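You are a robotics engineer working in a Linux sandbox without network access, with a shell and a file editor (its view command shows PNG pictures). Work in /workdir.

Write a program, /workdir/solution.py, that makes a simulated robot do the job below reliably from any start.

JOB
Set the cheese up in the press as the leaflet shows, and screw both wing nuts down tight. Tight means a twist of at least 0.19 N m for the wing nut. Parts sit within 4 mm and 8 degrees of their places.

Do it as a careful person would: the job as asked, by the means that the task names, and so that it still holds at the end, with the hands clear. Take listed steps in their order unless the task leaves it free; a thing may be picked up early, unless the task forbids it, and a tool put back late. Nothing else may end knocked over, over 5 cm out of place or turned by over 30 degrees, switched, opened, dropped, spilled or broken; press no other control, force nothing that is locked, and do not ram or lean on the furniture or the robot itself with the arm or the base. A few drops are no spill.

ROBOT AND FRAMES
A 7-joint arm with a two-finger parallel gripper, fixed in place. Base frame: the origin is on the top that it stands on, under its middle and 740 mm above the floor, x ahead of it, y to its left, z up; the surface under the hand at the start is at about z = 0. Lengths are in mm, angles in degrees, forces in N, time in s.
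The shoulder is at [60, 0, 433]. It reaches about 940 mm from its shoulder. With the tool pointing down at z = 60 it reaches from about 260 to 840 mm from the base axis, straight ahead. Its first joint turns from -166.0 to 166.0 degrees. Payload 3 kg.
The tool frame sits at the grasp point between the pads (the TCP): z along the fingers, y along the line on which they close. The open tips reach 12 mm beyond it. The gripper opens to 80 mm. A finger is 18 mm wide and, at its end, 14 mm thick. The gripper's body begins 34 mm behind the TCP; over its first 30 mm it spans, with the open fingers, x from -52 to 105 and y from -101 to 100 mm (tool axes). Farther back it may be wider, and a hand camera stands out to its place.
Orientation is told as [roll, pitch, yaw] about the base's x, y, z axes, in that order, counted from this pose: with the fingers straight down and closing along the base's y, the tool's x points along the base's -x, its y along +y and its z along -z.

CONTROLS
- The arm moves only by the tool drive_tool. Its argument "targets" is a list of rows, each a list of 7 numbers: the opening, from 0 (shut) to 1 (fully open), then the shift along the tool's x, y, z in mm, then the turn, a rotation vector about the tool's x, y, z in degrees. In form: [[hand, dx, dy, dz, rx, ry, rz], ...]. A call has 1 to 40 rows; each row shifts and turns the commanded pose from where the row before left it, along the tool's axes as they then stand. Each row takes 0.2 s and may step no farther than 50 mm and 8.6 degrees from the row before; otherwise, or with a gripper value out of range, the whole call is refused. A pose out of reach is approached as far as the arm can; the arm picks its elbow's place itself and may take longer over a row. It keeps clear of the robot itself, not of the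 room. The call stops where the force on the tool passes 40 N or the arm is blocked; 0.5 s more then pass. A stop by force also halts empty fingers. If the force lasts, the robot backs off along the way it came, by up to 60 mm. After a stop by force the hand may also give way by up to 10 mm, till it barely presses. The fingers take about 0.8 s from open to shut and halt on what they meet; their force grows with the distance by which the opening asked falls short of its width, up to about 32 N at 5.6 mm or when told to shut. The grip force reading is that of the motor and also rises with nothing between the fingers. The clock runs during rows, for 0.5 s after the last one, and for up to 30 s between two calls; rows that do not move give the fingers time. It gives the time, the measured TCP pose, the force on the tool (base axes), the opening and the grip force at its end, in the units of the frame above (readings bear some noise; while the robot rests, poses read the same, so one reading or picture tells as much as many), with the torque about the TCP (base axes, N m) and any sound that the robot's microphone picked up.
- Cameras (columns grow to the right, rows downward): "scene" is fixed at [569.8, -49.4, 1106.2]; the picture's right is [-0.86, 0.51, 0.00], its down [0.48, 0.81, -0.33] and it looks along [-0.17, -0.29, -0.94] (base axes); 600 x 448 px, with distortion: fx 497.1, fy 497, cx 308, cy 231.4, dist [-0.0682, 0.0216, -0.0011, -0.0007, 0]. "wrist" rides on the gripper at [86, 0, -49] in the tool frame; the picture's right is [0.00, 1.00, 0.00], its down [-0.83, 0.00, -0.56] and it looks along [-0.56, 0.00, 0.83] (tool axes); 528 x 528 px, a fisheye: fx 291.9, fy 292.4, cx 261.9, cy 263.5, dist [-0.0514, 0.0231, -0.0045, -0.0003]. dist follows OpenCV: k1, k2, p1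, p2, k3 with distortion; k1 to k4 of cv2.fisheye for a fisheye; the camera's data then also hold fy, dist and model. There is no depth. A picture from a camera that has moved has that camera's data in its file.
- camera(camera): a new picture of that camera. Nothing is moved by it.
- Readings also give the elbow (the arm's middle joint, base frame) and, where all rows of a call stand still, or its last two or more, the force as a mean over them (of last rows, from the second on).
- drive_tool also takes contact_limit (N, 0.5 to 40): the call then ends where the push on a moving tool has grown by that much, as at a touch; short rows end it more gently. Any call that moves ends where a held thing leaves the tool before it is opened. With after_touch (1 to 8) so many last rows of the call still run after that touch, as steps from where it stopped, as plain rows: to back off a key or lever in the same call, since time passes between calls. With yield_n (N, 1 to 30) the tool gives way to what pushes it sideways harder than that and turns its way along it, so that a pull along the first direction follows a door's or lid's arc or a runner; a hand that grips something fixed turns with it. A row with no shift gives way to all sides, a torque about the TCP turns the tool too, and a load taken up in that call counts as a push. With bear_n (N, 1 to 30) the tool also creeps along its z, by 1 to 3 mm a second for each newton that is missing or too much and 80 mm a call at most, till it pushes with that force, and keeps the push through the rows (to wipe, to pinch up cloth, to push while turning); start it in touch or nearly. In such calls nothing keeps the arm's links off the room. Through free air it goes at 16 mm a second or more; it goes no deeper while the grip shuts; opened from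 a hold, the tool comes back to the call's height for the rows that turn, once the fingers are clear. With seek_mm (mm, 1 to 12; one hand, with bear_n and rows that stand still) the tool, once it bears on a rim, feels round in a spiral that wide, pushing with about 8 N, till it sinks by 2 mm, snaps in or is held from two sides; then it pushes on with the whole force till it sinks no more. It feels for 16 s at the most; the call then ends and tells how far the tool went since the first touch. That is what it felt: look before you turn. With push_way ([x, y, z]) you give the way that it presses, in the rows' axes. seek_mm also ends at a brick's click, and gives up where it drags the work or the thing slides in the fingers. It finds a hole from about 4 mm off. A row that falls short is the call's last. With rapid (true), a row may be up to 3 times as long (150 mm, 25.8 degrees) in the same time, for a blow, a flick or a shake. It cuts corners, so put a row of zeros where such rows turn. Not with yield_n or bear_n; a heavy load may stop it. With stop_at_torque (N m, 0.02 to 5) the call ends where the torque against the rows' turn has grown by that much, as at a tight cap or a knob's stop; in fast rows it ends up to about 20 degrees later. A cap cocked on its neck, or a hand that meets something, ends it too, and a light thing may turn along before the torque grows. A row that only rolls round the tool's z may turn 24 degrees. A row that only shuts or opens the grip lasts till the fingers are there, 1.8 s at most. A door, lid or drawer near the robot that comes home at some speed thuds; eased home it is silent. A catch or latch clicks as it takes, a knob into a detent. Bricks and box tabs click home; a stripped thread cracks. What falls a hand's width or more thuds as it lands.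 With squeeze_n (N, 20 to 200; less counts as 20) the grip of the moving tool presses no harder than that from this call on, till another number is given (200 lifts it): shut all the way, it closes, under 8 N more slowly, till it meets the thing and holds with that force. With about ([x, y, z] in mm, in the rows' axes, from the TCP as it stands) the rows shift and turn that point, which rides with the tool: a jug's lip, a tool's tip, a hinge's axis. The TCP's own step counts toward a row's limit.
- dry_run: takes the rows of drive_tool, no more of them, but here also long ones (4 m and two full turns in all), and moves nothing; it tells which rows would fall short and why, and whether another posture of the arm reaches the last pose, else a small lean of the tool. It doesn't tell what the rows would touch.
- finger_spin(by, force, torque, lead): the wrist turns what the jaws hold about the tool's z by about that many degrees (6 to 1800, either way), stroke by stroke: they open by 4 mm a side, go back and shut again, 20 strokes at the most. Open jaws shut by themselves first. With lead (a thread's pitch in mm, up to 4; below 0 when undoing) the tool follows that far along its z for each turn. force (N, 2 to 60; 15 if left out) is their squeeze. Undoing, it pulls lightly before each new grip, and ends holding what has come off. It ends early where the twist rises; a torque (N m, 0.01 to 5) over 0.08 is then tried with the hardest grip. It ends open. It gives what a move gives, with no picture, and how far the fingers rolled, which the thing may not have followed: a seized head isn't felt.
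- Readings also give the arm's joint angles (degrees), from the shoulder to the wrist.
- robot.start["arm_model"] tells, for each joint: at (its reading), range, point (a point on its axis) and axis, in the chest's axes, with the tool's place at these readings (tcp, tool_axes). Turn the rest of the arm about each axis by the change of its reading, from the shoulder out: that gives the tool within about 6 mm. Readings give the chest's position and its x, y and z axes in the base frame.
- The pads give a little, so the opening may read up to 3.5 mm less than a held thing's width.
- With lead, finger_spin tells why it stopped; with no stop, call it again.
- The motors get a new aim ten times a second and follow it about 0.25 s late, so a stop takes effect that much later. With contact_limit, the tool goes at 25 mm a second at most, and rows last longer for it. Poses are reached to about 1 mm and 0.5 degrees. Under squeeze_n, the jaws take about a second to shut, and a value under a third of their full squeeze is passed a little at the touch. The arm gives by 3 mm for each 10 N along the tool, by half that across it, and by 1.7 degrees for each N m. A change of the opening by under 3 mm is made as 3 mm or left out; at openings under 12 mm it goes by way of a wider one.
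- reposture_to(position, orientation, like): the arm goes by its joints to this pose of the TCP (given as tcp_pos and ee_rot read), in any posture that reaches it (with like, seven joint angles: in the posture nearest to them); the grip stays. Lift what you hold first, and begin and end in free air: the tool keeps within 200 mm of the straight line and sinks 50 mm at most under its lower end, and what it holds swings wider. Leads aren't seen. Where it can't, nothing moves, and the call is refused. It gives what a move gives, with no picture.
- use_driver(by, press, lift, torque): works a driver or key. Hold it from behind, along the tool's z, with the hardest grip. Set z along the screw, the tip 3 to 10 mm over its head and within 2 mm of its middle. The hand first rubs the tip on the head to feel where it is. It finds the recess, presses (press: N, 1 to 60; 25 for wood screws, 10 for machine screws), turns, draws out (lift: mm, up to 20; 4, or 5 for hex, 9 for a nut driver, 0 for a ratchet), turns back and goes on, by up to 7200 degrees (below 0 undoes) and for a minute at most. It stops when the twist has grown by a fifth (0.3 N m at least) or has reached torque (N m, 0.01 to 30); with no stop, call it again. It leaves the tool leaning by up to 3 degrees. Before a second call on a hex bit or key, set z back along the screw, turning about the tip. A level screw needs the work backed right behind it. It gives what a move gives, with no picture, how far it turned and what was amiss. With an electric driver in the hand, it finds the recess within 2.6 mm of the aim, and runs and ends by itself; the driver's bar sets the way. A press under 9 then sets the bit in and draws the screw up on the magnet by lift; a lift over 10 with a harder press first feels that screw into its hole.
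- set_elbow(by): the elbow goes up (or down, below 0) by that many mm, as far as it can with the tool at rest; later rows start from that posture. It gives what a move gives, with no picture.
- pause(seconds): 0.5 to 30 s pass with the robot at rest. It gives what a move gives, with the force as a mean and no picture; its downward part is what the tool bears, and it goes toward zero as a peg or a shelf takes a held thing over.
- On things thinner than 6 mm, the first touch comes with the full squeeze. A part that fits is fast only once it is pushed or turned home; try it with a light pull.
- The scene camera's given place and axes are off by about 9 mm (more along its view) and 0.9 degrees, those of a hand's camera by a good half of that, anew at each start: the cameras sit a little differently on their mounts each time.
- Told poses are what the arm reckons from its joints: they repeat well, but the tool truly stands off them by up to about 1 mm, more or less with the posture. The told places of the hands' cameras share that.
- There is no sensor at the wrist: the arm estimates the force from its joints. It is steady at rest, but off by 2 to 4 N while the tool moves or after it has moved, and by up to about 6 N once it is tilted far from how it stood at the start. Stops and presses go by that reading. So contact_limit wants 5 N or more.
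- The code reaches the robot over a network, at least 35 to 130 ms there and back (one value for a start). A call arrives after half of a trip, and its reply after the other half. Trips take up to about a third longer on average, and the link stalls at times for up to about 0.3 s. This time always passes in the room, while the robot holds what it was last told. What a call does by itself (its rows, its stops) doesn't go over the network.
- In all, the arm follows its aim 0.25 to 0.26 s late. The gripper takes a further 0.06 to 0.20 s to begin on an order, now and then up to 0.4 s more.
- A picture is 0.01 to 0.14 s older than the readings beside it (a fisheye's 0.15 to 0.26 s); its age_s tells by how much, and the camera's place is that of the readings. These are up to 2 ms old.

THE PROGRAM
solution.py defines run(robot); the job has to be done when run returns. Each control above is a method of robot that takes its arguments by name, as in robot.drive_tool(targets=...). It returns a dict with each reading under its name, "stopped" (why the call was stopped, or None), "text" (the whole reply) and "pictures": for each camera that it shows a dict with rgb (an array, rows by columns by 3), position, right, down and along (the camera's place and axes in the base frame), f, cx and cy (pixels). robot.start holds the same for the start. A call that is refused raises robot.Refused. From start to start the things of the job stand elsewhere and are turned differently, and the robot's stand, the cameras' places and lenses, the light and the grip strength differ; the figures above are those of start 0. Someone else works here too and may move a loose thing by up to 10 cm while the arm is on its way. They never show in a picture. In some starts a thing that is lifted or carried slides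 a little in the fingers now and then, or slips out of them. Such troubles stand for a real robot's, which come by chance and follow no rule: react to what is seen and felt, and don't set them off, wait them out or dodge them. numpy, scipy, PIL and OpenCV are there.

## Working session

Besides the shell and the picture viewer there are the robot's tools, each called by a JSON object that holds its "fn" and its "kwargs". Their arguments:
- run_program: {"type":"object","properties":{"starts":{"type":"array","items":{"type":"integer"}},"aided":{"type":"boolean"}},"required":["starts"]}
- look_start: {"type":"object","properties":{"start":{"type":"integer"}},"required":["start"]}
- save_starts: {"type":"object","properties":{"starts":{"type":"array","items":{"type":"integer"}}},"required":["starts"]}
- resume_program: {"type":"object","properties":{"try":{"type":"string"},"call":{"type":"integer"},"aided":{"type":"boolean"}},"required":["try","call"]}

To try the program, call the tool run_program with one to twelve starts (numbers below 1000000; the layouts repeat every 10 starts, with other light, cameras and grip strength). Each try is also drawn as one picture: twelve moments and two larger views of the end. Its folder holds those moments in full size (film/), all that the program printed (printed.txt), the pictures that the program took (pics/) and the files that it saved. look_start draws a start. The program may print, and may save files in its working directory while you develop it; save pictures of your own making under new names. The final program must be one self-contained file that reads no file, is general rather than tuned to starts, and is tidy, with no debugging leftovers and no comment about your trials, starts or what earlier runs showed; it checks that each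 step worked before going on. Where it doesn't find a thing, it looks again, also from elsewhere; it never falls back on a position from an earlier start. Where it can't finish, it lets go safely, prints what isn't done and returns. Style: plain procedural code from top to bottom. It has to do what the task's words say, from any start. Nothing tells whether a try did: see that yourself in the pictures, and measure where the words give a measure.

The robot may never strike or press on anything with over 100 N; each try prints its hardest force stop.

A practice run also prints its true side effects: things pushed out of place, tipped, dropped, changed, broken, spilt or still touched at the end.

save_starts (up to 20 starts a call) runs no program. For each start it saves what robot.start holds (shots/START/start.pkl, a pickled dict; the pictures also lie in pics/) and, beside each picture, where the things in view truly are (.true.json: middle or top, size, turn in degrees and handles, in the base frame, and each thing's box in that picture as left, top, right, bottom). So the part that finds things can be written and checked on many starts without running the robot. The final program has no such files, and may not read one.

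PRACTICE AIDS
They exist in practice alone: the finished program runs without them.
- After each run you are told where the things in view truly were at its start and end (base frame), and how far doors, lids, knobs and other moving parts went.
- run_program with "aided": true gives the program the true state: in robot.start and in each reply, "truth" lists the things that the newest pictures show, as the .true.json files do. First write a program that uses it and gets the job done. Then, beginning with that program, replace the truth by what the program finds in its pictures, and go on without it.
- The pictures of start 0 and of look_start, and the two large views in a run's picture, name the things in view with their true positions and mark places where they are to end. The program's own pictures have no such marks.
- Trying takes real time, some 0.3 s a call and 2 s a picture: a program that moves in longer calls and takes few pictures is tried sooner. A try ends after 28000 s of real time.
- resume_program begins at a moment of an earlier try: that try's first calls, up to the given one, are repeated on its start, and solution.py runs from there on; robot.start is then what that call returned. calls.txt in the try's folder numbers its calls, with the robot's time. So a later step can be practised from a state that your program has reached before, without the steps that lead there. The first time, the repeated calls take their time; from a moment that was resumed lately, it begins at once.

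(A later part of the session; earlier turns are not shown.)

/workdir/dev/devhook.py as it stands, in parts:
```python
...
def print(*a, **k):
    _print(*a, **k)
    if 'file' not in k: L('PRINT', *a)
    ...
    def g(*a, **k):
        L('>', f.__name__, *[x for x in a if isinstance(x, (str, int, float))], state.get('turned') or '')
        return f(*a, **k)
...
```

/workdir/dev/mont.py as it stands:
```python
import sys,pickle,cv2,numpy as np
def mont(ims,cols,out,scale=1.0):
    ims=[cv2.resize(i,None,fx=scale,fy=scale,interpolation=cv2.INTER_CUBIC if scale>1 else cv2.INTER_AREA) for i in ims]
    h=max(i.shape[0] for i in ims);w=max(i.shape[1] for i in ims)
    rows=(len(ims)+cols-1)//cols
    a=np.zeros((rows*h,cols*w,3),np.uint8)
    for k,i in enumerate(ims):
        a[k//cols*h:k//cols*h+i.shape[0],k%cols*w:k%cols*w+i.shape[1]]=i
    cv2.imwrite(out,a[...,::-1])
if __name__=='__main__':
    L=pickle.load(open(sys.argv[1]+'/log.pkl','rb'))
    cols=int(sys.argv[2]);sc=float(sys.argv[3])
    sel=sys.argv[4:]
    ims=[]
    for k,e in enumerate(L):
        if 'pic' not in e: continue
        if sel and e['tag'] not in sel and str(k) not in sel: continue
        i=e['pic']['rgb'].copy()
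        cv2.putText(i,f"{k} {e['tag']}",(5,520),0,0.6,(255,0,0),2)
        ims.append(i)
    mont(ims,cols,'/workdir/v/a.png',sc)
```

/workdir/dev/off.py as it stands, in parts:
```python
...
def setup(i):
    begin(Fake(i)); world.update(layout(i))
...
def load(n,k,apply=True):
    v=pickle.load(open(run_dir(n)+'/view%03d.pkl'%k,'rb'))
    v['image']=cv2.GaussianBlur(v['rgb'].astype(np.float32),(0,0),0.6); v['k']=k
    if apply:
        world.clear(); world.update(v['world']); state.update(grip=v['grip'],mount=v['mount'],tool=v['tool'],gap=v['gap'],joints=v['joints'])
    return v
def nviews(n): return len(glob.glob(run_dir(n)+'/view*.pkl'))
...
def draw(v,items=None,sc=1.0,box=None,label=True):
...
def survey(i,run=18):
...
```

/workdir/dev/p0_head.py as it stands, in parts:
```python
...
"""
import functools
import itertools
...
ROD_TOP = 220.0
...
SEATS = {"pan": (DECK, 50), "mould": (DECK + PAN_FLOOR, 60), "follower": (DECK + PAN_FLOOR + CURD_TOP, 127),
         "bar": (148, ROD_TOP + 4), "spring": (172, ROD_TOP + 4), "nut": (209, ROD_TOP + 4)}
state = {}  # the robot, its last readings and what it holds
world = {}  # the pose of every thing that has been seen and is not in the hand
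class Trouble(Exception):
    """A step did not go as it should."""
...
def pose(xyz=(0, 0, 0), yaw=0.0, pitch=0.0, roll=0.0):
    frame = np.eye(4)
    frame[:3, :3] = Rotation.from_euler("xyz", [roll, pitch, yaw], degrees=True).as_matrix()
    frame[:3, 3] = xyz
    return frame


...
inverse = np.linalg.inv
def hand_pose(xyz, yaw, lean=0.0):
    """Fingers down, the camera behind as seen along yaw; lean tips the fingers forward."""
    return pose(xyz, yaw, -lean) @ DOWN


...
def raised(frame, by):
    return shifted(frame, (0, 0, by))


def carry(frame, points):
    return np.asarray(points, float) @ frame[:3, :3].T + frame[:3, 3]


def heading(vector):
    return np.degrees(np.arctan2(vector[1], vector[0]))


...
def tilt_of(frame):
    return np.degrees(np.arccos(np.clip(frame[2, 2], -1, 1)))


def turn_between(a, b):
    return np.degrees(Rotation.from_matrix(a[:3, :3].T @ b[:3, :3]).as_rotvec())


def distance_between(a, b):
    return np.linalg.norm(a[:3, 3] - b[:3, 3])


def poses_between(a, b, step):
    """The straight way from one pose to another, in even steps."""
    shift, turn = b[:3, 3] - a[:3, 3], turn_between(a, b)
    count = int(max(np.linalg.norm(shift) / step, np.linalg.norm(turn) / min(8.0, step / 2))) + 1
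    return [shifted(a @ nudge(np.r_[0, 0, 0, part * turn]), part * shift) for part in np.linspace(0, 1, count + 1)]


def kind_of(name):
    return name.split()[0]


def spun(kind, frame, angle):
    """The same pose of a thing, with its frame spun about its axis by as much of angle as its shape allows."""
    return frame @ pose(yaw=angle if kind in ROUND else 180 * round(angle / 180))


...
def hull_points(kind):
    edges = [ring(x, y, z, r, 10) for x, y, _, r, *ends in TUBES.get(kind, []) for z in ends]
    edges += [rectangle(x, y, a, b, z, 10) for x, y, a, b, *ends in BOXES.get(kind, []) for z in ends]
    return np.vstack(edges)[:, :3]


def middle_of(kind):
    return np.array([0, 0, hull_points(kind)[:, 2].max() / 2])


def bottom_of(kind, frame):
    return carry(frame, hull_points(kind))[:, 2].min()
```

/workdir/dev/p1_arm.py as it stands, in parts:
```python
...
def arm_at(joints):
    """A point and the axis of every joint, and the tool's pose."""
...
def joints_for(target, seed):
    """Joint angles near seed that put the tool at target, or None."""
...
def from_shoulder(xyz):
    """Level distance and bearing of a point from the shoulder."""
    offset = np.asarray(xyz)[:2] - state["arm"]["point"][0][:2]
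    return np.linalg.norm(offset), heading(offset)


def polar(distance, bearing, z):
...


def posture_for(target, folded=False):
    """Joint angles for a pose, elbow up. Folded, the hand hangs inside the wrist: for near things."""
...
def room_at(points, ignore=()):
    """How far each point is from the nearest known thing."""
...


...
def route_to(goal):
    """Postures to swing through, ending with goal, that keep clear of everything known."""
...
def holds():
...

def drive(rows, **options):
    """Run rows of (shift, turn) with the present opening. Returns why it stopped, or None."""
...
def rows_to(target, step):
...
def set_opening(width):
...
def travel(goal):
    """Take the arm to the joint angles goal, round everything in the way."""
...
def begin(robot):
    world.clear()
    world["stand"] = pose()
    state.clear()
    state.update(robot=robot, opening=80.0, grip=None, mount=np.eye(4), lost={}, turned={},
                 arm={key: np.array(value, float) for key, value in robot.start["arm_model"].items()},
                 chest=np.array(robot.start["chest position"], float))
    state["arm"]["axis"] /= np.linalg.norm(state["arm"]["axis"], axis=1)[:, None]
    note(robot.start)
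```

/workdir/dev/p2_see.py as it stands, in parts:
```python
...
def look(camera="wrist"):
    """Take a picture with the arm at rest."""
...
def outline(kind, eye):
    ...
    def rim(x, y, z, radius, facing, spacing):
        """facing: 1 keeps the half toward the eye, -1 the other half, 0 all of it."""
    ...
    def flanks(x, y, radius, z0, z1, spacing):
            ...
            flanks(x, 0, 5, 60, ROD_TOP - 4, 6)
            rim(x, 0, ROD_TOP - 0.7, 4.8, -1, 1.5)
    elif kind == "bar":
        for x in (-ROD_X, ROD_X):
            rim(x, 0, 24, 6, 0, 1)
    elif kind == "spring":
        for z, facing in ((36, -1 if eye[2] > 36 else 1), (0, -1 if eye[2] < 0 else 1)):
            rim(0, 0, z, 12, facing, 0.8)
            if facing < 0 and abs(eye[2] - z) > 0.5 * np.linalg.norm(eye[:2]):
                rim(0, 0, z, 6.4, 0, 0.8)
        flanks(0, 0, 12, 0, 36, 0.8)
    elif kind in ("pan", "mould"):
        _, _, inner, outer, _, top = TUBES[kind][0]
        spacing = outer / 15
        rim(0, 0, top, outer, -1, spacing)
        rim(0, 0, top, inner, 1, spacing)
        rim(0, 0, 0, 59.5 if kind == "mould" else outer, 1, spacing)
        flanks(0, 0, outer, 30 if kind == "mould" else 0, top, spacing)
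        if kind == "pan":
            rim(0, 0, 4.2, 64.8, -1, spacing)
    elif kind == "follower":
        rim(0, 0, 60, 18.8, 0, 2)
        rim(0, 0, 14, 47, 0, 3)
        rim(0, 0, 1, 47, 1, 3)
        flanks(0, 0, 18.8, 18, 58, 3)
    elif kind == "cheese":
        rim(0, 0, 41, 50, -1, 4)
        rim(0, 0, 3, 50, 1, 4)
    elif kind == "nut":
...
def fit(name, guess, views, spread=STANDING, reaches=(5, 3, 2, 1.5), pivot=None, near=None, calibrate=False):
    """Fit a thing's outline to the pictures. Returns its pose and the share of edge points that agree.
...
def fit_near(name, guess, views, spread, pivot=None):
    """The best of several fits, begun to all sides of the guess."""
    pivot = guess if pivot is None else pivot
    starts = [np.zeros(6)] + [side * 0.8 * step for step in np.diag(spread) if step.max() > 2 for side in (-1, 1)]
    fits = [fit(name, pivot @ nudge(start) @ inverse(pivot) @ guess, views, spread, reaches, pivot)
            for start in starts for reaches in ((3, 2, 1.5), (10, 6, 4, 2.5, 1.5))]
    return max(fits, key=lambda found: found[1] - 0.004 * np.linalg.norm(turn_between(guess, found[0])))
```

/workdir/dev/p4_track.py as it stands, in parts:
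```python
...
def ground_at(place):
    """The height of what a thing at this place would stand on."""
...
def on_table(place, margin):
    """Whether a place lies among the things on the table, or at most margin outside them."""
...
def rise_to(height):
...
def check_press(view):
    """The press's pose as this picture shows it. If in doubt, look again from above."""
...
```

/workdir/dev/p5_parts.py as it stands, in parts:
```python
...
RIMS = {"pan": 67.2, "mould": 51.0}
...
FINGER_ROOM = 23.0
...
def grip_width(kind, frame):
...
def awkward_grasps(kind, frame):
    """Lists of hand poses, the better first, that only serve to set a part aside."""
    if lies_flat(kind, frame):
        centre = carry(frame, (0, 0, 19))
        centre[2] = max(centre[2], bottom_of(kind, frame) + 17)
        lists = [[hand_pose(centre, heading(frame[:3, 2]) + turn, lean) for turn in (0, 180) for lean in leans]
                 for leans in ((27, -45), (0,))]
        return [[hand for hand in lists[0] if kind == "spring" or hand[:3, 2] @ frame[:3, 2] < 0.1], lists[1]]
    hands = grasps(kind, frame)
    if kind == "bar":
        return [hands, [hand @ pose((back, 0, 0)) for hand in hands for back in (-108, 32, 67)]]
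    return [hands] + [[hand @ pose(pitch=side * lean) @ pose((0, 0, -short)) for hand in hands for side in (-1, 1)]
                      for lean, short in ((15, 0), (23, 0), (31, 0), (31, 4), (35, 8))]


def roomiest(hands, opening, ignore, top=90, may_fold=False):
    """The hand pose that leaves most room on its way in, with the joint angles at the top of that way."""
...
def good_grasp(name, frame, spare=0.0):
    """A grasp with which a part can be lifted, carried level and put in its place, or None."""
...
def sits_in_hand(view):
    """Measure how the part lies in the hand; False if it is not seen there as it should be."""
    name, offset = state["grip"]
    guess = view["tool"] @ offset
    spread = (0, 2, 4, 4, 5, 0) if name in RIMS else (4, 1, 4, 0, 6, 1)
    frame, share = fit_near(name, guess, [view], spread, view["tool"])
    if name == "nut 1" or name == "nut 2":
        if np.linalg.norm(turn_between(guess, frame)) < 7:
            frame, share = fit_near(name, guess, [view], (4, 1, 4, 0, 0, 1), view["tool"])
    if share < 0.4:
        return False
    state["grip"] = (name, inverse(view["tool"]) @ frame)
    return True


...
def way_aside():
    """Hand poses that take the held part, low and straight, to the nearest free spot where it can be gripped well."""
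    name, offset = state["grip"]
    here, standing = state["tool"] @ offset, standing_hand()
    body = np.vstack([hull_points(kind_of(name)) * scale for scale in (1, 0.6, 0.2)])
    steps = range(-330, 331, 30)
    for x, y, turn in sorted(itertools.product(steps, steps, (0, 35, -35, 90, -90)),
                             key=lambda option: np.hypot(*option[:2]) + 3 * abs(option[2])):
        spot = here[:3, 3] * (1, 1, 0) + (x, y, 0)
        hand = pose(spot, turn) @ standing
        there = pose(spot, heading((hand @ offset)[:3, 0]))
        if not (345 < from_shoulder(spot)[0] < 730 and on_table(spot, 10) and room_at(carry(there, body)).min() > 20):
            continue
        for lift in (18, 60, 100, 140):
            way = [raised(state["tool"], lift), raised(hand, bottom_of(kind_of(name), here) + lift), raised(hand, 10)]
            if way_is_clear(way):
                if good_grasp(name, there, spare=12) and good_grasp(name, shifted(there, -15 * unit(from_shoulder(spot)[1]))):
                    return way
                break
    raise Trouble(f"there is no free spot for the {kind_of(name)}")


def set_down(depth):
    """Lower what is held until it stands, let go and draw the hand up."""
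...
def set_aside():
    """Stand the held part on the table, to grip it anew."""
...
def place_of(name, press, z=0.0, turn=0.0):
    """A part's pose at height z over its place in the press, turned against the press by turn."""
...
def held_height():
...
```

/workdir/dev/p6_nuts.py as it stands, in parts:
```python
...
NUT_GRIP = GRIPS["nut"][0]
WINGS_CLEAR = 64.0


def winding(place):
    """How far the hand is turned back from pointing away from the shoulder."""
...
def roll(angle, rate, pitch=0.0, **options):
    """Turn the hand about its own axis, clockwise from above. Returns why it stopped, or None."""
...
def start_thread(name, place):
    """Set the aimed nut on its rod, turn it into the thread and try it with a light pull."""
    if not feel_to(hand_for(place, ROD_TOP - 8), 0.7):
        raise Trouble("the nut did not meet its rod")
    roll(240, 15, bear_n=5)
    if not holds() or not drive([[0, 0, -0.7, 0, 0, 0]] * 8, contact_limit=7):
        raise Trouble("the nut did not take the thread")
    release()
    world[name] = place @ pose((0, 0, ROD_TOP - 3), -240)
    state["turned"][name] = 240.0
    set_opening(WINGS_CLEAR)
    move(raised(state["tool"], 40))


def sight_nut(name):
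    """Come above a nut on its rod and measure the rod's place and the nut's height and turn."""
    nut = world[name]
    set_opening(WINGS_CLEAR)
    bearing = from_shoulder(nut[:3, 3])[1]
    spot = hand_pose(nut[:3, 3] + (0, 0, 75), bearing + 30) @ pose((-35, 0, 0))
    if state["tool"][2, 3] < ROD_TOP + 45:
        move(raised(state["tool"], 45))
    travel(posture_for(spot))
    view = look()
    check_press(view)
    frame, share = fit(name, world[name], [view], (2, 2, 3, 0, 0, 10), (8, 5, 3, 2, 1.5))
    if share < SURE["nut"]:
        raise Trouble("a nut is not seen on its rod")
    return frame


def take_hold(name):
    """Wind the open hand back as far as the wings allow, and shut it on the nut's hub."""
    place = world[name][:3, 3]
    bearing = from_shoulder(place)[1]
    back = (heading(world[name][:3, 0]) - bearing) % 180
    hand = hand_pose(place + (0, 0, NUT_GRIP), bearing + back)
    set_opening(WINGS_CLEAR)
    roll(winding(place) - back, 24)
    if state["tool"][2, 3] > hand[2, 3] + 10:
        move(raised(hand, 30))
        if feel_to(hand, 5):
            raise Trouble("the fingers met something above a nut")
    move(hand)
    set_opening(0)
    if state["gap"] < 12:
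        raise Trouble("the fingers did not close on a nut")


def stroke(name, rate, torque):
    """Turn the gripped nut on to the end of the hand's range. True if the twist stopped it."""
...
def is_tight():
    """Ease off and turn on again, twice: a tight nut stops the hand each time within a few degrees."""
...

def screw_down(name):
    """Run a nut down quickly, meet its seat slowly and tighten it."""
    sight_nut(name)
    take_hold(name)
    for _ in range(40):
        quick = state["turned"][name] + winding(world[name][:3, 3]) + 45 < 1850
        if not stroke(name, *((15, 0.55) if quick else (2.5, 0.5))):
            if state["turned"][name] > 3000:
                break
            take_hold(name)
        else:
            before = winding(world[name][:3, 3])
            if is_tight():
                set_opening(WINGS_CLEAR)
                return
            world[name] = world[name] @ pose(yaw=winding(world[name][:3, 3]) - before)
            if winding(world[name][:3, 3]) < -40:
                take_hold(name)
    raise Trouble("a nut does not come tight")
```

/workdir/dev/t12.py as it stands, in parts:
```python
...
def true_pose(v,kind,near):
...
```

View /workdir/v/a.png

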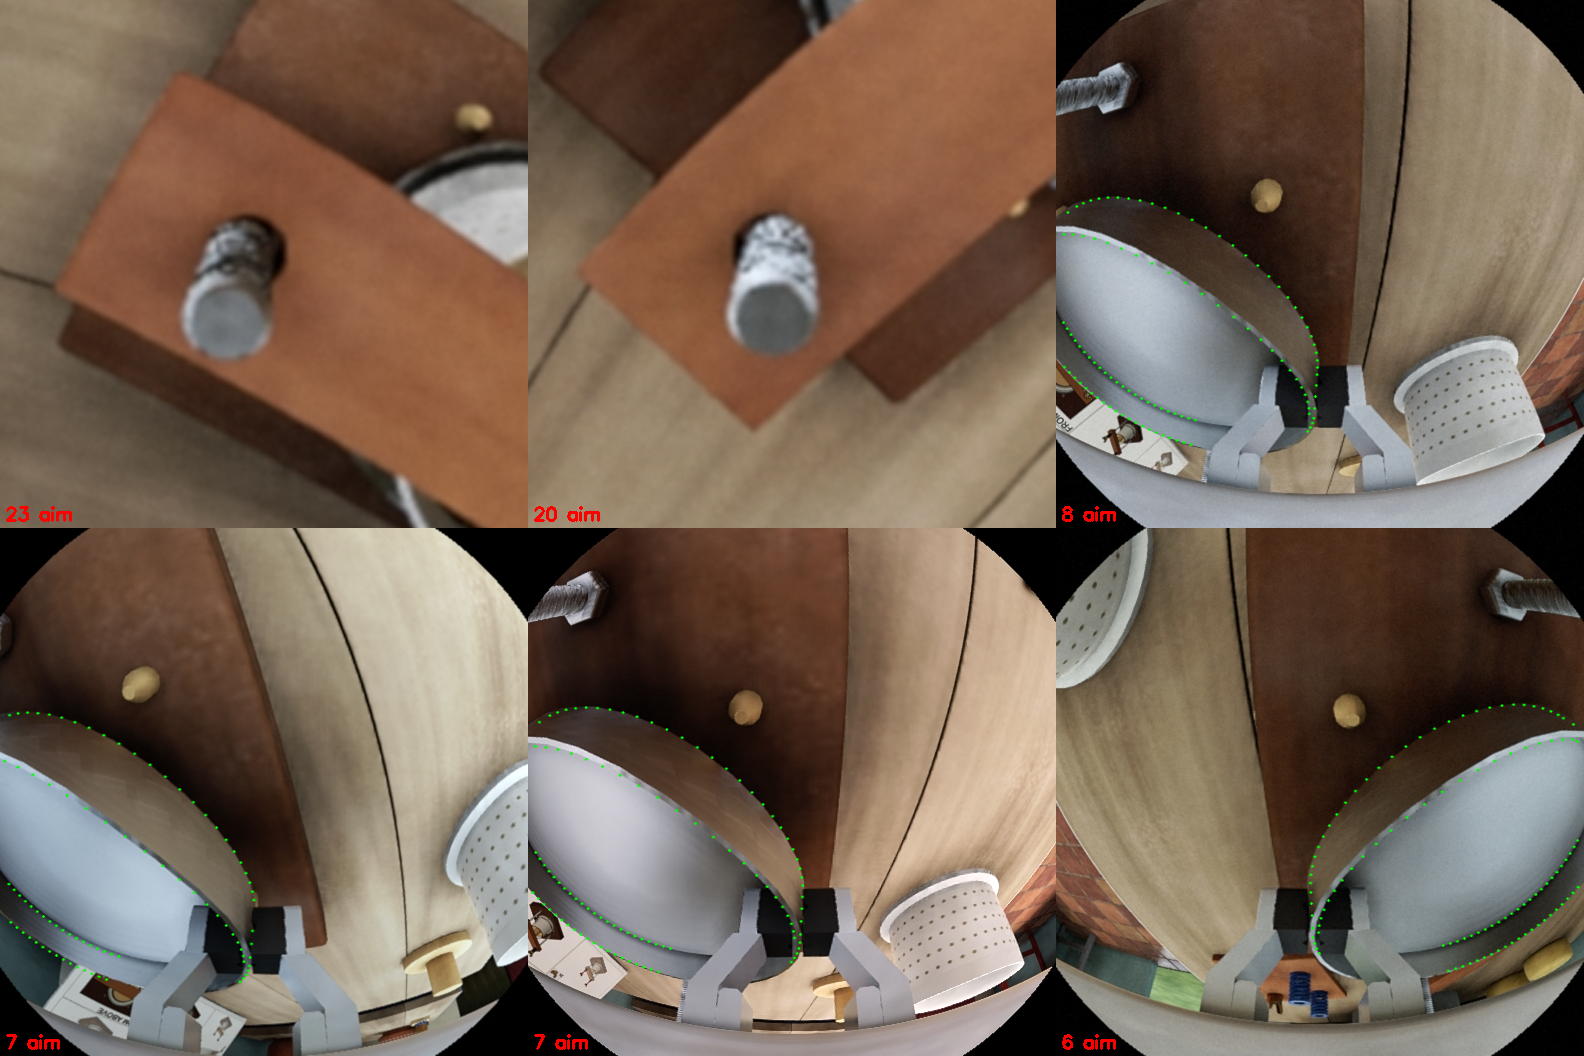

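```bash
cd /workdir/dev; cat > t16.py <<'EOF'
from t12 import *
import off
ims=[]
for st,k in ((22,23),(22,20),(25,23)):
    v=load('/workdir/runs/020_start%d'%st,k); n,o=state['grip']
    sits_in_hand(v); f=v['tool']@state['grip'][1]
    ims.append(draw(v,{n:f},3.0,box=(176,290,352,466)))
mont(ims,3,'/workdir/v/a.png')
src=open('p2_see.py').read()
base='''        rim(0, 0, top, outer, -1, spacing)
        rim(0, 0, top, inner, 1, spacing)
'''
var={'base':base,'both':base.replace('outer, -1','outer, 0'),'outer':'        rim(0, 0, top, outer, 0, spacing)\n','nonear':'        rim(0, 0, top, outer, -1, spacing)\n'}
V=[(d,k) for d in sorted(glob.glob('/workdir/runs/0[12][90]_*')) for k in range(min(12,nviews(d))) if load(d,k)['tag']=='aim' and state['grip'][0]=='pan']
for name,rep in var.items():
  for fl in (True,False):
    s=src.replace(base,rep)
    if not fl: s=s.replace('rim(0, 0, 4.2, 64.8, -1, spacing)','pass')
    exec(s,vars(off))
    E=[]
    for d,k in V:
        v=load(d,k); n,o=state['grip']; g=v['tool']@o
        f,sh=off.fit_near(n,g,[v],(4,2,4,4,5,0),v['tool']); T=true_pose(v,'pan',f)
        e=(carry(f,middle_of('pan'))-T['centre'])@g[:3,:3]; e[1]*=np.sign((g[:3,3]-v['tool'][:3,3])@g[:3,1])
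        E.append(np.r_[e,sh])
    E=np.array(E); print(name,fl,len(E),'mean',E.mean(0).round(2),'sd',E.std(0).round(2))
EOF
python3 t16.py
```

```text
base True 14 mean [ 1.38  0.6  -0.    0.68] sd [0.85 0.81 0.7  0.04]
base False 14 mean [0.6  0.63 3.4  0.64] sd [1.24 0.86 2.67 0.06]
both True 14 mean [0.63 0.1  0.59 0.72] sd [0.78 0.8  0.41 0.03]
both False 14 mean [0.51 0.12 3.14 0.69] sd [0.81 0.76 2.35 0.03]
outer True 14 mean [0.7  0.42 1.24 0.72] sd [1.07 0.77 3.04 0.03]
outer False 14 mean [0.09 0.13 4.85 0.71] sd [0.85 0.8  2.16 0.03]
nonear True 14 mean [0.88 0.26 0.91 0.86] sd [0.47 0.6  0.3  0.04]
nonear False 14 mean [0.76 0.27 1.12 0.85] sd [0.51 0.6  0.4  0.04]
```

View /workdir/v/a.png

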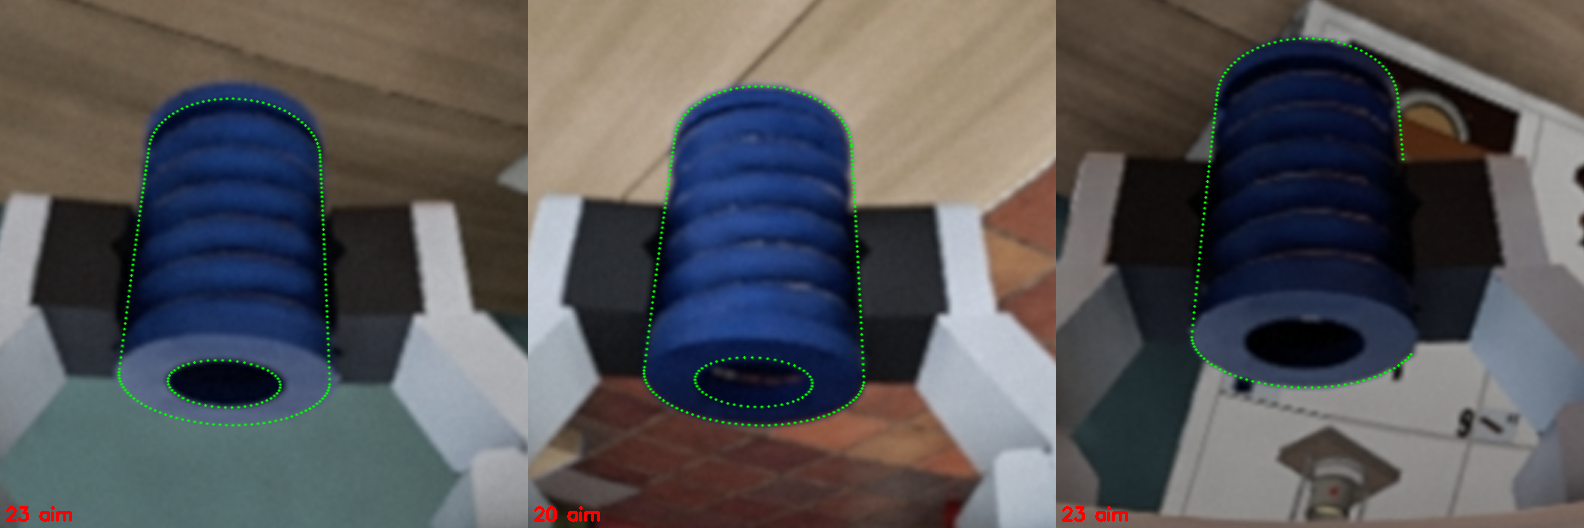

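```bash
cd /workdir/dev; python3 - <<'EOF'
s=open('p2_see.py').read()
s=s.replace("> 0.5 * np.linalg.norm(eye[:2])","> 0.25 * np.linalg.norm(eye[:2])")
a=s.index('    elif kind in ("pan", "mould"):'); b=s.index('    elif kind == "follower":')
s=s[:a]+'''    elif kind == "pan":
        rim(0, 0, 20, 68.3, -1, 4)
        rim(0, 0, 0, 68.3, 1, 4)
        rim(0, 0, 4.2, 64.8, -1, 4)
        flanks(0, 0, 68.3, 0, 20, 4)
    elif kind == "mould":
        rim(0, 0, 85, 52.7, -1, 3.5)
        rim(0, 0, 85, 49.5, 1, 3.5)
        rim(0, 0, 0, 59.5, 1, 3.5)
        flanks(0, 0, 52.7, 30, 85, 3.5)
'''+s[b:]
s=s.replace('''    return max(fits, key=lambda found: found[1] - 0.004 * np.linalg.norm(turn_between(guess, found[0])))''','''    return max(fits, key=lambda found: found[1] - 0.005 * (np.linalg.norm(turn_between(guess, found[0]))
                                                           + distance_between(guess, found[0])))''')
open('p2_see.py','w').write(s)
s=open('p5_parts.py').read()
s=s.replace("spread = (0, 2, 4, 4, 5, 0) if name in RIMS","spread = (3, 2, 4, 4, 5, 0) if name in RIMS")
open('p5_parts.py','w').write(s)
EOF
python3 t12.py 020 spring pan mould; python3 t12.py 019 spring pan; cat t3.py
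```

```text
21 11 mould aim True 0.75 0.00 chg [-0.3  1.3  0.2] [ 0.4 -0.2  0. ] err [-0.9  0.2  0.5] tilt 0.5 0
22 9 mould aim True 0.72 0.00 chg [-1.6  0.5  1.3] [ 0.1 -0.2 -0. ] err [-1.6  0.5  1.7] tilt 0.3 0
23 9 mould aim True 0.84 0.00 chg [0.  1.8 0.7] [ 0.5 -0.4  0. ] err [0.1 0.9 1.5] tilt 0.9 1
24 12 mould aim True 0.85 0.00 chg [-1.   2.1  0.4] [ 0.3 -0.  -0. ] err [0.2 0.7 1. ] tilt 0.4 0
25 9 mould aim True 0.74 0.00 chg [-0.7 -1.5  1.4] [-0.4 -0.5  0. ] err [-1.1 -0.9  1.3] tilt 0.6 0
26 10 mould aim True 0.77 0.00 chg [-0.3  0.9  0.4] [ 0.4  0.1 -0. ] err [-0.5  0.3  0. ] tilt 0.6 0
21 8 pan aim True 0.75 0.00 chg [ 2.  1. -3.] [3.6 0.2 0. ] err [ 0.9 -1.1  0.7] tilt 3.5 3
22 6 pan aim True 0.77 0.00 chg [ 0.6 -0.6 -2.6] [-3.2  0.3  0.1] err [0.5 0.8 0.9] tilt 3.5 3
23 6 pan aim True 0.89 0.00 chg [ 1.2 -0.3 -3. ] [-3.8  0.4 -0.1] err [0.7 0.5 1.6] tilt 4.0 4
24 7 pan aim True 0.88 0.00 chg [-0.7  1.2 -2.1] [ 3.2 -0.   0.1] err [ 1.5 -0.2  1.1] tilt 2.9 3
25 6 pan aim True 0.89 0.00 chg [ 2.7 -0.8 -3.4] [-4.4  0.   0. ] err [1.2 0.8 0.9] tilt 4.5 4
26 7 pan aim True 0.84 0.00 chg [ 2.4  0.6 -3.9] [ 4.3  0.6 -0. ] err [ 0.1 -0.7  0.9] tilt 4.3 4
21 24 spring 1 aim True 0.80 0.00 chg [-1.1  0.1  1. ] [-0.  -0.3 -0. ] err [-0.2 -0.6  1.7] tilt 0.4 0
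21 27 spring 2 aim True 0.76 0.00 chg [ 0.2 -0.4  0.9] [ 0.  0. -0.] err [0.7 0.1 1.5] tilt 0.2 1
22 20 spring 1 aim True 0.73 0.00 chg [ 0.6 -0.2  1.3] [-0.   0.2 -0. ] err [0.9 0.3 1. ] tilt 0.3 0
22 23 spring 2 aim True 0.67 0.00 chg [-0.6  1.5  0.9] [-0.   0.8 -0. ] err [0.2 1.3 1. ] tilt 0.8 0
23 20 spring 1 aim True 0.77 0.00 chg [-1.8  0.3  1.1] [ 0.  -0.2  0. ] err [-0.   0.2  1.2] tilt 0.1 0
23 23 spring 2 aim True 0.68 0.00 chg [-1.  -0.   1.1] [-0.   0.2 -0. ] err [-0.3 -0.   0.9] tilt 0.2 0
24 23 spring 1 aim True 0.70 0.00 chg [-0.1  0.6  0.7] [-0.   0.1  0. ] err [-0.   0.4  1.5] tilt 0.2 0
24 26 spring 2 aim True 0.72 0.00 chg [-0.9 -0.5  1.2] [-0.  -0.6  0. ] err [-0.6 -0.7  1.1] tilt 0.3 0
25 20 spring 1 aim True 0.68 0.00 chg [-0.2  0.8  1.1] [-0.   0.1  0. ] err [0.4 0.6 1.2] tilt 0.4 0
25 23 spring 2 aim True 0.69 0.00 chg [-0.9  0.7  1.1] [ 0.   0.3 -0. ] err [-0.   1.   1.1] tilt 0.5 0
26 23 spring 1 aim True 0.68 0.00 chg [-0.4  0.5  1.5] [ 0.  -0.5  0. ] err [0.3 0.  0.8] tilt 0.4 0
26 26 spring 2 aim True 0.68 0.00 chg [-0.8 -0.9  1.2] [0.  0.1 0. ] err [-0.3 -0.3  1.5] tilt 0.1 0
10 8 pan aim True 0.85 0.00 chg [-0.9  3.  -4.8] [ 3.9 -0.1  0. ] err [0.4 0.2 0.2] tilt 4.1 4
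12 10 pan aim True 0.88 0.00 chg [ 1.7 -1.7 -3.2] [-3.6  0.5 -0.1] err [ 0.5 -0.4  1.2] tilt 3.8 3
12 11 pan aim True 0.86 0.00 chg [ 1.7 -1.6 -2.8] [-3.7  0.5  0. ] err [ 0.6 -0.5  1.2] tilt 3.8 3
12 6 pan aim True 0.90 0.00 chg [ 1.9 -1.  -2.8] [-3.6  0.6 -0.1] err [0.9 0.4 1.1] tilt 3.7 3
12 7 pan aim True 0.87 0.00 chg [ 1.8 -1.3 -2.7] [-3.6  0.5 -0.1] err [ 0.9 -0.1  1. ] tilt 3.8 3
12 8 pan aim True 0.89 0.00 chg [ 1.8 -1.5 -2.8] [-3.6  0.5 -0.1] err [ 0.5 -0.   0.8] tilt 3.4 3
12 9 pan aim True 0.88 0.00 chg [ 1.6 -1.7 -2.8] [-3.7  0.5  0. ] err [ 0.8 -0.6  0.8] tilt 3.8 3
17 6 pan aim True 0.85 0.00 chg [ 4.1  0.5 -2. ] [-3.1 -0.  -0. ] err [2.2 1.4 1.1] tilt 3.0 3
10 24 spring 1 aim True 0.65 0.00 chg [0.4 0.8 0.1] [ 0.  -0.3 -0. ] err [1.2 0.9 0.7] tilt 0.2 0
17 21 spring 1 aim True 0.71 0.00 chg [-0.5 -0.8  1.4] [-0.  0.  0.] err [-0.2 -1.2  1.1] tilt 0.1 0
17 24 spring 2 aim True 0.72 0.00 chg [-0.9 -0.4  0.9] [0.  0.6 0. ] err [-0.8  0.3  1.2] tilt 0.9 1
17 25 spring 2 aim True 0.78 0.00 chg [ 2.2 -0.2 -0.7] [0.  8.3 0.1] err [-0.2 -0.8  1.4] tilt 8.5 8
17 26 spring 2 aim True 0.75 0.00 chg [ 1.7 -0.  -0.7] [0.  8.1 0.1] err [-0.3 -0.4  0.7] tilt 7.9 7
17 27 spring 2 aim True 0.76 0.00 chg [ 1.9  0.2 -0.6] [0.  8.2 0.1] err [-0.9 -0.4  0.7] tilt 8.3 8
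17 28 spring 2 aim True 0.76 0.00 chg [ 1.6 -0.2 -0.7] [0.  8.1 0.1] err [-0.8 -0.4  0.9] tilt 7.9 7
17 29 spring 2 aim True 0.73 0.00 chg [ 2.1  0.1 -0.4] [0.  8.1 0.1] err [-0.8  0.2  1.6] tilt 7.9 7
from off import *
_fit=fit
def fit(*a,**k):
    r=_fit(*a,**k); S.append(r); return r
import off; off.fit=fit
for i in range(10,20):
    V,T=survey(i); P=world['press']; world.clear(); world.update(stand=pose(),press=P)
    ch=[pose(o['centre']) for v in V for o in v['truth'] if 'farm' in o['name']]
    out=[]; t=time.time()
    def rep(n,f):
        if f is None: out.append(n+' NONE'); return
        world[n]=f; k=kind_of(n)
        c=ch if k=='cheese' else [g for m,g in T.items() if kind_of(m)==k]
        out.append('%s %.1f/%.2f(%d)'%(n[:3],min(np.linalg.norm(f[:2,3]-g[:2,3]) for g in c),[s for g,s in S if g is f][0],sum(s>SURE[k] for g,s in S)))
    for n in ('mould','follower','pan','bar','board','leaflet','cheese 1','cheese 2'):
        S=[]; rep(n,find(n,V[:4],P[:3,3],750 if 'chee' in n else 600))
    out.append('\n      hover')
    for k,n in ((4,'pan'),(5,'mould'),(6,'follower'),(8,'bar'),(7,'board')):
        S=[]; rep(n,find(n,[V[k]],world[n][:3,3],130))
    for n in ('spring 1','spring 2','nut 1','nut 2'):
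        S=[]; rep(n,find(n,[V[7]],world['board'][:3,3]+(0,0,10),90))
    print(i,'%.0fs'%(time.time()-t),*out,sep='  ')
```

```bash
cd /workdir/dev; python3 - <<'EOF'
s=open('p6_nuts.py').read()
a=s.index('def sight_nut'); b=s.index('def take_hold')
s=s[:a]+'''def sight_nut(name):
    """Look at a nut on its rod, note how its wings stand and return the height of its foot."""
    set_opening(WINGS_CLEAR)
    rise_to(ROD_TOP + 60)
    place = world[name][:3, 3]
    travel(posture_for(hand_pose(place + (0, 0, 75), from_shoulder(place)[1] + 30) @ pose((-35, 0, 0))))
    view = look()
    check_press(view)
    fits = [fit(name, world[name] @ pose(yaw=turn), [view], (2, 2, 3, 0, 0, 10), (8, 5, 3, 2, 1.5))
            for turn in range(0, 180, 20)]
    frame, share = max(fits, key=lambda found: found[1])
    if share < 0.4:
        raise Trouble("a nut is not seen on its rod")
    if np.linalg.norm(frame[:2, 3] - place[:2]) > 2.5:
        place = frame[:3, 3]
    world[name] = pose(place, heading(frame[:3, 0]))
    return frame[2, 3]


'''+s[b:]
a=s.index('def screw_down')
s=s[:a]+'''def run_down(name):
    """Run a nut down quickly, meet its seat slowly and tighten it."""
    take_hold(name)
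    for _ in range(30):
        quick = state["turned"][name] + winding(world[name][:3, 3]) + 45 < 1850
        if stroke(name, *((15, 0.55) if quick else (2.5, 0.5))):
            before = winding(world[name][:3, 3])
            if is_tight():
                return
            world[name] = world[name] @ pose(yaw=winding(world[name][:3, 3]) - before)
        if winding(world[name][:3, 3]) < -40:
            take_hold(name)
    raise Trouble("a nut does not come tight")


def screw_down(name):
    """Tighten a nut and see that it has come all the way down; after a mishap, try again."""
    for _ in range(4):
        try:
            sight_nut(name)
            run_down(name)
            if sight_nut(name) < SEATS["nut"][0] + 4.5:
                return
            raise Trouble("a nut binds above its seat")
        except Trouble as trouble:
            print(f"Mishap: {trouble}.")
    raise Trouble("a nut could not be screwed down")


'''
s=s.replace('''    world[name] = place @ pose((0, 0, ROD_TOP - 3), -240)
    state["turned"][name] = 240.0
''','''    world[name] = place @ pose((0, 0, ROD_TOP - 3), -FIRST_TURN)
''').replace("roll(240, 15, bear_n=5)","roll(FIRST_TURN, 15, bear_n=5)").replace("WINGS_CLEAR = 64.0\n","WINGS_CLEAR = 64.0\nFIRST_TURN = 240.0\n")
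s=s.replace('''    if not holds() or not drive([[0, 0, -0.7''','''    if not drive([[0, 0, -0.7''')
open('p6_nuts.py','w').write(s)
s=open('p1_arm.py').read()
s=s.replace("lost={}, turned={},","lost={},")
open('p1_arm.py','w').write(s)
EOF
cat > p7_run.py <<'EOF'
# ---------------------------------------------------------------- the job

STEPS = [(put_in, "pan", "the whey pan between the pins"),
         (put_in, "mould", "the mould in the pan"),
         (put_in, "follower", "the follower on the curd"),
         (put_in, "bar", "the bar over the rods"),
         (put_in, "spring 1", "the first spring on its rod"),
         (put_in, "spring 2", "the second spring on its rod"),
         (put_in, "nut 1", "the first wing nut on its rod"),
         (put_in, "nut 2", "the second wing nut on its rod"),
         (screw_down, "nut 2", "one wing nut tight"),
         (screw_down, "nut 1", "the other wing nut tight")]


def let_go():
    """Stand what is held on the table, or else on what lies under it, and take the open hand up."""
    if state["grip"]:
        with contextlib.suppress(Trouble):
            set_aside()
    if state["grip"]:
        with contextlib.suppress(Trouble):
            set_down(held_height() + 5)
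    state["grip"] = None
    set_opening(max(state["opening"], state["gap"] + 16))
    drive(rows_to(raised(state["tool"], 60), 15), contact_limit=15)


def run(robot):
    begin(robot)
    state["turned"] = {"nut 1": FIRST_TURN, "nut 2": FIRST_TURN}
    left = list(STEPS)
    try:
        survey()
        for step, name, _ in STEPS:
            step(name)
            left.pop(0)
        rise_to(ROD_TOP + 130)
        print("The cheese is set up in the press and both wing nuts are tight.")
    except (Trouble, robot.Refused) as trouble:
        print(f"Stopped: {trouble}. Not done: {'; '.join(words for _, _, words in left) or 'hand clear'}.")
        with contextlib.suppress(Trouble, robot.Refused):
            let_go()
EOF
sed -i 's/^import functools/import contextlib\nimport functools/' p0_head.py
cat > t17.py <<'EOF'
from off import *
def sim_grip(name):
    kind=kind_of(name); was=world[name]; opening=grip_width(kind,was)+FINGER_ROOM
    good=good_grasp(name,was); tier=0
    choice=good
    if not good:
        for tier,h in enumerate(awkward_grasps(kind,was),1):
            choice=roomiest(h,opening,[name],may_fold=True)
            if choice: break
    if not choice: return None
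    hand,q=choice
    try: route=route_to(q); nr=len(route)
    except Trouble: nr='NOROUTE'
    q=joints_for(hand,q); state.update(tool=hand,joints=q,gap=grip_width(kind,was))
    offset=inverse(hand)@world.pop(name)
    if kind=='spring' and offset[2,2]>0: offset=offset@pose(2*middle_of(kind),roll=180)
    state.update(grip=(name,spun(kind,offset,heading(offset[1])-90)))
    return tier,abs(q[4])>90,nr
def sim_aside():
    name,offset=state['grip']; t0=state['tool']; way=way_aside()
    q=state['joints']
    for a,b in zip(way,way[1:]):
        for h in poses_between(a,b,20): q=joints_for(h,q)
    f=way[-1]@offset; world[name]=pose((*f[:2,3],0),heading(f[:3,0])); state['grip']=None
    up=raised(way[-1],80); q2=joints_for(up,q); state.update(tool=up,joints=q2 if q2 is not None else q)
    return 'lift %.0f d %.0f turn %.0f resid %.0f r %.0f%s'%(way[0][2,3]-t0[2,3],np.linalg.norm((way[-1]-t0)[:2,3]),np.linalg.norm(turn_between(t0,way[-1])),tilt_of(f),from_shoulder(f[:3,3])[0],' NOUP' if q2 is None else '')
def prep(i):
    V,T=survey(i); setup(i); world.clear(); world.update(T); world['stand']=pose()
    ch=[]
    for v in V:
        for o in v['truth']:
            if 'farm' in o['name'] and not any(np.hypot(*(np.array(o['centre'][:2])-c))<10 for c in ch): ch.append(np.array(o['centre'][:2]))
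    for k,c in enumerate(ch): world['cheese %d'%(k+1)]=pose((*c,0))
    state['table']=cv2.convexHull(np.float32([f[:2,3] for f in world.values()]))
if __name__=='__main__':
  for i in range(10,20):
    prep(i); print('layout',i)
    for _,name,_ in STEPS[:8]:
        t=time.time(); out=[]; r0=from_shoulder(world[name][:3,3])[0]
        for _ in range(3):
            g=sim_grip(name); out.append(g)
            if not g or g[0]==0: break
            try: out.append(sim_aside())
            except Trouble as e: out.append(e); break
        if len(out)>1 or not out[0]: print('   ',name,'r %.0f'%r0,*out,'%.1fs'%(time.time()-t))
        state['grip']=None; world[name]=place_of(name,world['press'],SEATS[kind_of(name)][0])
        q=posture_for(hand_pose(world[name][:3,3]*(1,1,0)+(0,0,300),from_shoulder(world[name][:3,3])[1])); state.update(joints=q,tool=arm_at(q)[2])
EOF
python3 t17.py
```

```text
layout 10
    follower r 834 (3, np.False_, 1) lift 18 d 108 turn 0 resid 0 r 726 (0, np.False_, 1) 1.2s
    spring 2 r 199 (1, np.True_, 1) lift 18 d 170 turn 0 resid 0 r 368 (0, np.False_, 2) 1.5s
    nut 2 r 221 (1, np.True_, 1) lift 18 d 192 turn 0 resid 0 r 398 (0, np.False_, 2) 0.5s
layout 11
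    follower r 840 (3, np.False_, 1) lift 18 d 127 turn 0 resid 0 r 713 (0, np.False_, 1) 1.0s
    spring 2 r 213 (1, np.True_, 1) lift 18 d 162 turn 0 resid 0 r 372 (0, np.False_, 1) 0.9s
    nut 2 r 214 (1, np.True_, 1) lift 18 d 192 turn 0 resid 0 r 388 (0, np.False_, 2) 0.5s
layout 12
    follower r 855 (5, np.False_, 1) lift 18 d 134 turn 0 resid 0 r 729 (0, np.False_, 1) 1.2s
    bar r 231 (1, np.True_, 1) lift 18 d 127 turn 0 resid 0 r 358 (0, np.False_, 1) 0.2s
    spring 2 r 197 (1, np.True_, 2) lift 18 d 162 turn 0 resid 0 r 358 (0, np.False_, 2) 1.7s
    nut 2 r 197 (1, np.True_, 1) lift 18 d 182 turn 0 resid 0 r 373 (0, np.False_, 1) 0.2s
layout 13
    follower r 814 (2, np.False_, 1) lift 18 d 95 turn 0 resid 0 r 723 (0, np.False_, 1) 1.0s
    bar r 217 (1, np.True_, 1) lift 18 d 134 turn 0 resid 0 r 351 (0, np.False_, 1) 0.2s
    spring 2 r 220 (1, np.True_, 1) lift 18 d 162 turn 0 resid 0 r 380 (0, np.False_, 2) 1.3s
layout 14
    follower r 848 (4, np.False_, 1) lift 18 d 127 turn 0 resid 0 r 722 (0, np.False_, 1) 1.1s
    spring 2 r 207 (1, np.True_, 2) lift 18 d 162 turn 0 resid 0 r 363 (0, np.False_, 2) 1.6s
    nut 2 r 196 (1, np.True_, 1) lift 18 d 192 turn 0 resid 0 r 385 (0, np.False_, 1) 0.3s
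layout 15
    follower r 816 (2, np.False_, 1) lift 18 d 90 turn 0 resid 0 r 726 (0, np.False_, 1) 1.1s
    bar r 243 (1, np.True_, 2) lift 18 d 108 turn 0 resid 0 r 351 (0, np.False_, 1) 0.4s
    spring 2 r 224 (1, np.True_, 2) lift 18 d 162 turn 0 resid 0 r 373 (0, np.False_, 2) 1.6s
    nut 2 r 203 (1, np.True_, 1) lift 18 d 210 turn 0 resid 0 r 411 (0, np.False_, 1) 0.2s
layout 16
    follower r 791 (2, np.False_, 1) lift 18 d 90 turn 0 resid 0 r 701 (0, np.False_, 1) 1.1s
    bar r 234 (1, np.True_, 1) lift 18 d 124 turn 0 resid 0 r 349 (0, np.False_, 1) 0.2s
    spring 2 r 236 (1, np.True_, 2) lift 18 d 134 turn 0 resid 0 r 347 (0, np.False_, 2) 1.2s
    nut 2 r 251 (1, np.True_, 1) lift 18 d 180 turn 0 resid 0 r 417 (0, np.False_, 1) 0.2s
layout 17
    follower r 851 (4, np.False_, 1) lift 18 d 124 turn 0 resid 0 r 728 (0, np.False_, 1) 1.1s
layout 18
    follower r 859 (6, np.False_, 1) lift 18 d 134 turn 0 resid 0 r 728 (0, np.False_, 1) 1.2s
    bar r 210 (1, np.True_, 1) lift 18 d 150 turn 0 resid 0 r 351 (0, np.False_, 1) 0.2s
    spring 2 r 227 (1, np.True_, 2) lift 18 d 162 turn 0 resid 0 r 387 (0, np.False_, 3) 1.9s
    nut 2 r 238 (1, np.True_, 1) lift 18 d 182 turn 0 resid 0 r 399 (0, np.False_, 2) 0.5s
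layout 19
    follower r 849 (4, np.False_, 1) lift 60 d 124 turn 0 resid 0 r 728 (0, np.False_, 1) 1.3s
    bar r 236 (1, np.True_, 1) lift 18 d 124 turn 0 resid 0 r 348 (0, np.False_, 1) 0.2s
    spring 2 r 202 (1, np.True_, 3) lift 18 d 162 turn 0 resid 0 r 359 (0, np.False_, 3) 2.4s
    nut 2 r 199 (1, np.True_, 1) lift 18 d 180 turn 0 resid 0 r 373 (0, np.False_, 3) 1.2s
```

```bash
cd /workdir/dev; python3 - <<'EOF'
s=open('p5_parts.py').read()
s=s.replace("345 < from_shoulder(spot)[0] < 730","290 < from_shoulder(spot)[0] < 730").replace("((15, 0), (23, 0), (31, 0), (31, 4), (35, 8))","((15, 0), (23, 0), (31, 0), (35, 4), (42, 6), (50, 6))")
open('p5_parts.py','w').write(s)
EOF
cat > t18.py <<'EOF'
from t17 import *
rng=np.random.default_rng(int(sys.argv[1]))
for trial in range(int(sys.argv[2])):
    i=10+trial%10; prep(i)
    name,tilt=[('spring 1',90),('nut 1',90),('nut 1',121),('spring 2',90),('mould',18),('bar',11),('follower',30),('pan',15)][rng.integers(8)]
    kind=kind_of(name); home=world[name][:3,3]
    for _,n,_ in STEPS[:8]:
        if n==name: break
        world[n]=place_of(n,world['press'],SEATS[kind_of(n)][0])
    del world[name]
    goal=place_of(name,world['press'])[:3,3]
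    while True:
        p=home+(goal-home)*rng.uniform(0,1)+rng.normal(0,50,3)*(1,1,0); p[2]=0
        f=pose(p,rng.uniform(0,360))@(pose(pitch=tilt) if kind=='bar' else pose(roll=tilt)); f=raised(f,ground_at(p)-bottom_of(kind,f))
        if room_at(carry(raised(f,1),hull_points(kind))).min()>0.5 and on_table(p,40): break
    world[name]=f
    q=posture_for(hand_pose(polar(450,from_shoulder(p)[1],300),from_shoulder(p)[1])); state.update(joints=q,tool=arm_at(q)[2])
    t=time.time(); out=[]
    for _ in range(4):
        g=sim_grip(name); out.append(g and (g[0],int(g[1]),g[2]))
        if not g or g[0]==0: break
        try: out.append(sim_aside())
        except Trouble as e: out.append(e); break
    print(i,name,tilt,'r %.0f'%from_shoulder(p)[0],'in press',carry(inverse(world['press']),f[:3,3]).round(),*out,'%.1fs'%(time.time()-t))
EOF
python3 t18.py 0 40
```

```text
10 follower 30 r 765 in press [-258. -171.   23.] (2, 0, 1) lift 18 d 53 turn 30 resid 0 r 723 (0, 0, 1) 0.8s
11 bar 11 r 265 in press [384. 136.  24.] (1, 1, 1) lift 18 d 64 turn 11 resid 0 r 323 (0, 0, 1) 0.2s
12 spring 1 90 r 365 in press [127.  -9.  44.] None 0.0s
13 follower 30 r 787 in press [-261. -162.   23.] (1, 0, 1) lift 18 d 62 turn 30 resid 0 r 721 (0, 0, 1) 0.6s
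14 bar 11 r 369 in press [168.  72.  24.] (1, 0, 1) lift 18 d 28 turn 11 resid 0 r 360 (0, 0, 1) 0.1s
15 pan 15 r 786 in press [-268.    7.   17.] (1, 0, 1) there is no free spot for the pan 2.6s
16 spring 1 90 r 354 in press [ 118. -162.   12.] (1, 0, 1) lift 18 d 40 turn 88 resid 8 r 414 (0, 0, 3) 4.0s
17 spring 1 90 r 309 in press [ 169. -110.   12.] None 0.0s
18 pan 15 r 637 in press [-121.  -46.   49.] (1, 0, 1) there is no free spot for the pan 4.4s
19 nut 1 121 r 289 in press [189. -75.  26.] (2, 1, 3) there is no free spot for the nut 14.4s
10 pan 15 r 741 in press [-229.  -30.   17.] (1, 0, 1) lift 100 d 383 turn 91 resid 0 r 497 (0, 0, 1) 2.7s
11 pan 15 r 721 in press [-209.   39.   17.] (1, 0, 2) there is no free spot for the pan 1.8s
12 pan 15 r 783 in press [-284.  -89.   17.] (1, 0, 1) lift 18 d 82 turn 38 resid 0 r 723 (0, 0, 2) 1.3s
13 pan 15 r 610 in press [-113.    1.   49.] (4, 0, 1) there is no free spot for the pan 3.3s
14 bar 11 r 357 in press [174.  39.  24.] (1, 1, 1) lift 100 d 61 turn 37 resid 0 r 393 (0, 0, 1) 0.5s
15 pan 15 r 570 in press [-31.  44.  49.] (1, 0, 1) lift 60 d 211 turn 15 resid 0 r 517 (0, 0, 1) 1.2s
16 mould 18 r 568 in press [ -94. -229.   18.] (1, 0, 1) lift 18 d 56 turn 18 resid 0 r 562 (0, 0, 1) 1.0s
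17 nut 1 121 r 448 in press [  43. -202.   16.] (2, 0, 1) lift 18 d 8 turn 57 resid 64 r 448 (0, 0, 2) 0.2s
18 nut 1 121 r 397 in press [124. -44.  48.] None 0.0s
19 follower 30 r 747 in press [-265.   -2.   23.] (3, 0, 1) lift 18 d 88 turn 30 resid 0 r 715 (0, 0, 1) 1.1s
10 bar 11 r 276 in press [328.  82.  24.] (1, 0, 1) lift 18 d 27 turn 11 resid 0 r 306 (0, 0, 1) 0.1s
11 spring 2 90 r 202 in press [ 327. -212.   22.] None 0.0s
12 nut 1 90 r 383 in press [109.  15.  42.] None 0.0s
13 follower 30 r 632 in press [-123.  -78.   55.] (2, 0, 2) lift 18 d 62 turn 30 resid 0 r 716 (0, 0, 1) 1.0s
14 spring 1 90 r 315 in press [ 249. -180.   22.] (1, 0, 1) lift 140 d 178 turn 78 resid 12 r 302 (0, 0, 1) 1.4s
15 mould 18 r 548 in press [ 49. 146.  18.] (1, 0, 1) lift 60 d 51 turn 18 resid 0 r 541 (0, 0, 1) 0.9s
16 follower 30 r 720 in press [-249. -167.   23.] (3, 0, 1) lift 18 d 24 turn 30 resid 0 r 720 (0, 0, 1) 0.9s
17 bar 11 r 261 in press [279.  75.  24.] (1, 0, 1) lift 18 d 40 turn 11 resid 0 r 304 (0, 0, 1) 0.1s
18 nut 1 90 r 397 in press [ 195. -181.   10.] (1, 0, 1) lift 18 d 50 turn 113 resid 12 r 406 (0, 0, 2) 5.4s
19 nut 1 90 r 336 in press [151.  -4.  10.] None 0.0s
10 nut 1 90 r 432 in press [ 86. -27.  42.] None 0.0s
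11 spring 2 90 r 399 in press [117.  15.  44.] None 0.0s
12 nut 1 121 r 397 in press [102. -60.  48.] None 0.0s
13 follower 30 r 671 in press [-147. -135.   23.] (1, 0, 1) lift 18 d 7 turn 30 resid 0 r 656 (0, 0, 1) 0.6s
14 mould 18 r 657 in press [-115. -178.   18.] (1, 0, 1) lift 18 d 25 turn 18 resid 0 r 657 (0, 0, 1) 1.0s
15 pan 15 r 729 in press [-203.   32.   17.] (1, 0, 2) there is no free spot for the pan 2.8s
16 pan 15 r 522 in press [-15.  14.  49.] (1, 0, 1) lift 60 d 216 turn 15 resid 0 r 448 (0, 0, 1) 1.0s
17 bar 11 r 259 in press [233. -11.  24.] (1, 1, 2) lift 18 d 92 turn 11 resid 0 r 298 (0, 0, 1) 0.6s
18 nut 1 121 r 369 in press [176. -99.  16.] None 0.0s
19 nut 1 90 r 314 in press [164. -84.  20.] None 0.0s
```

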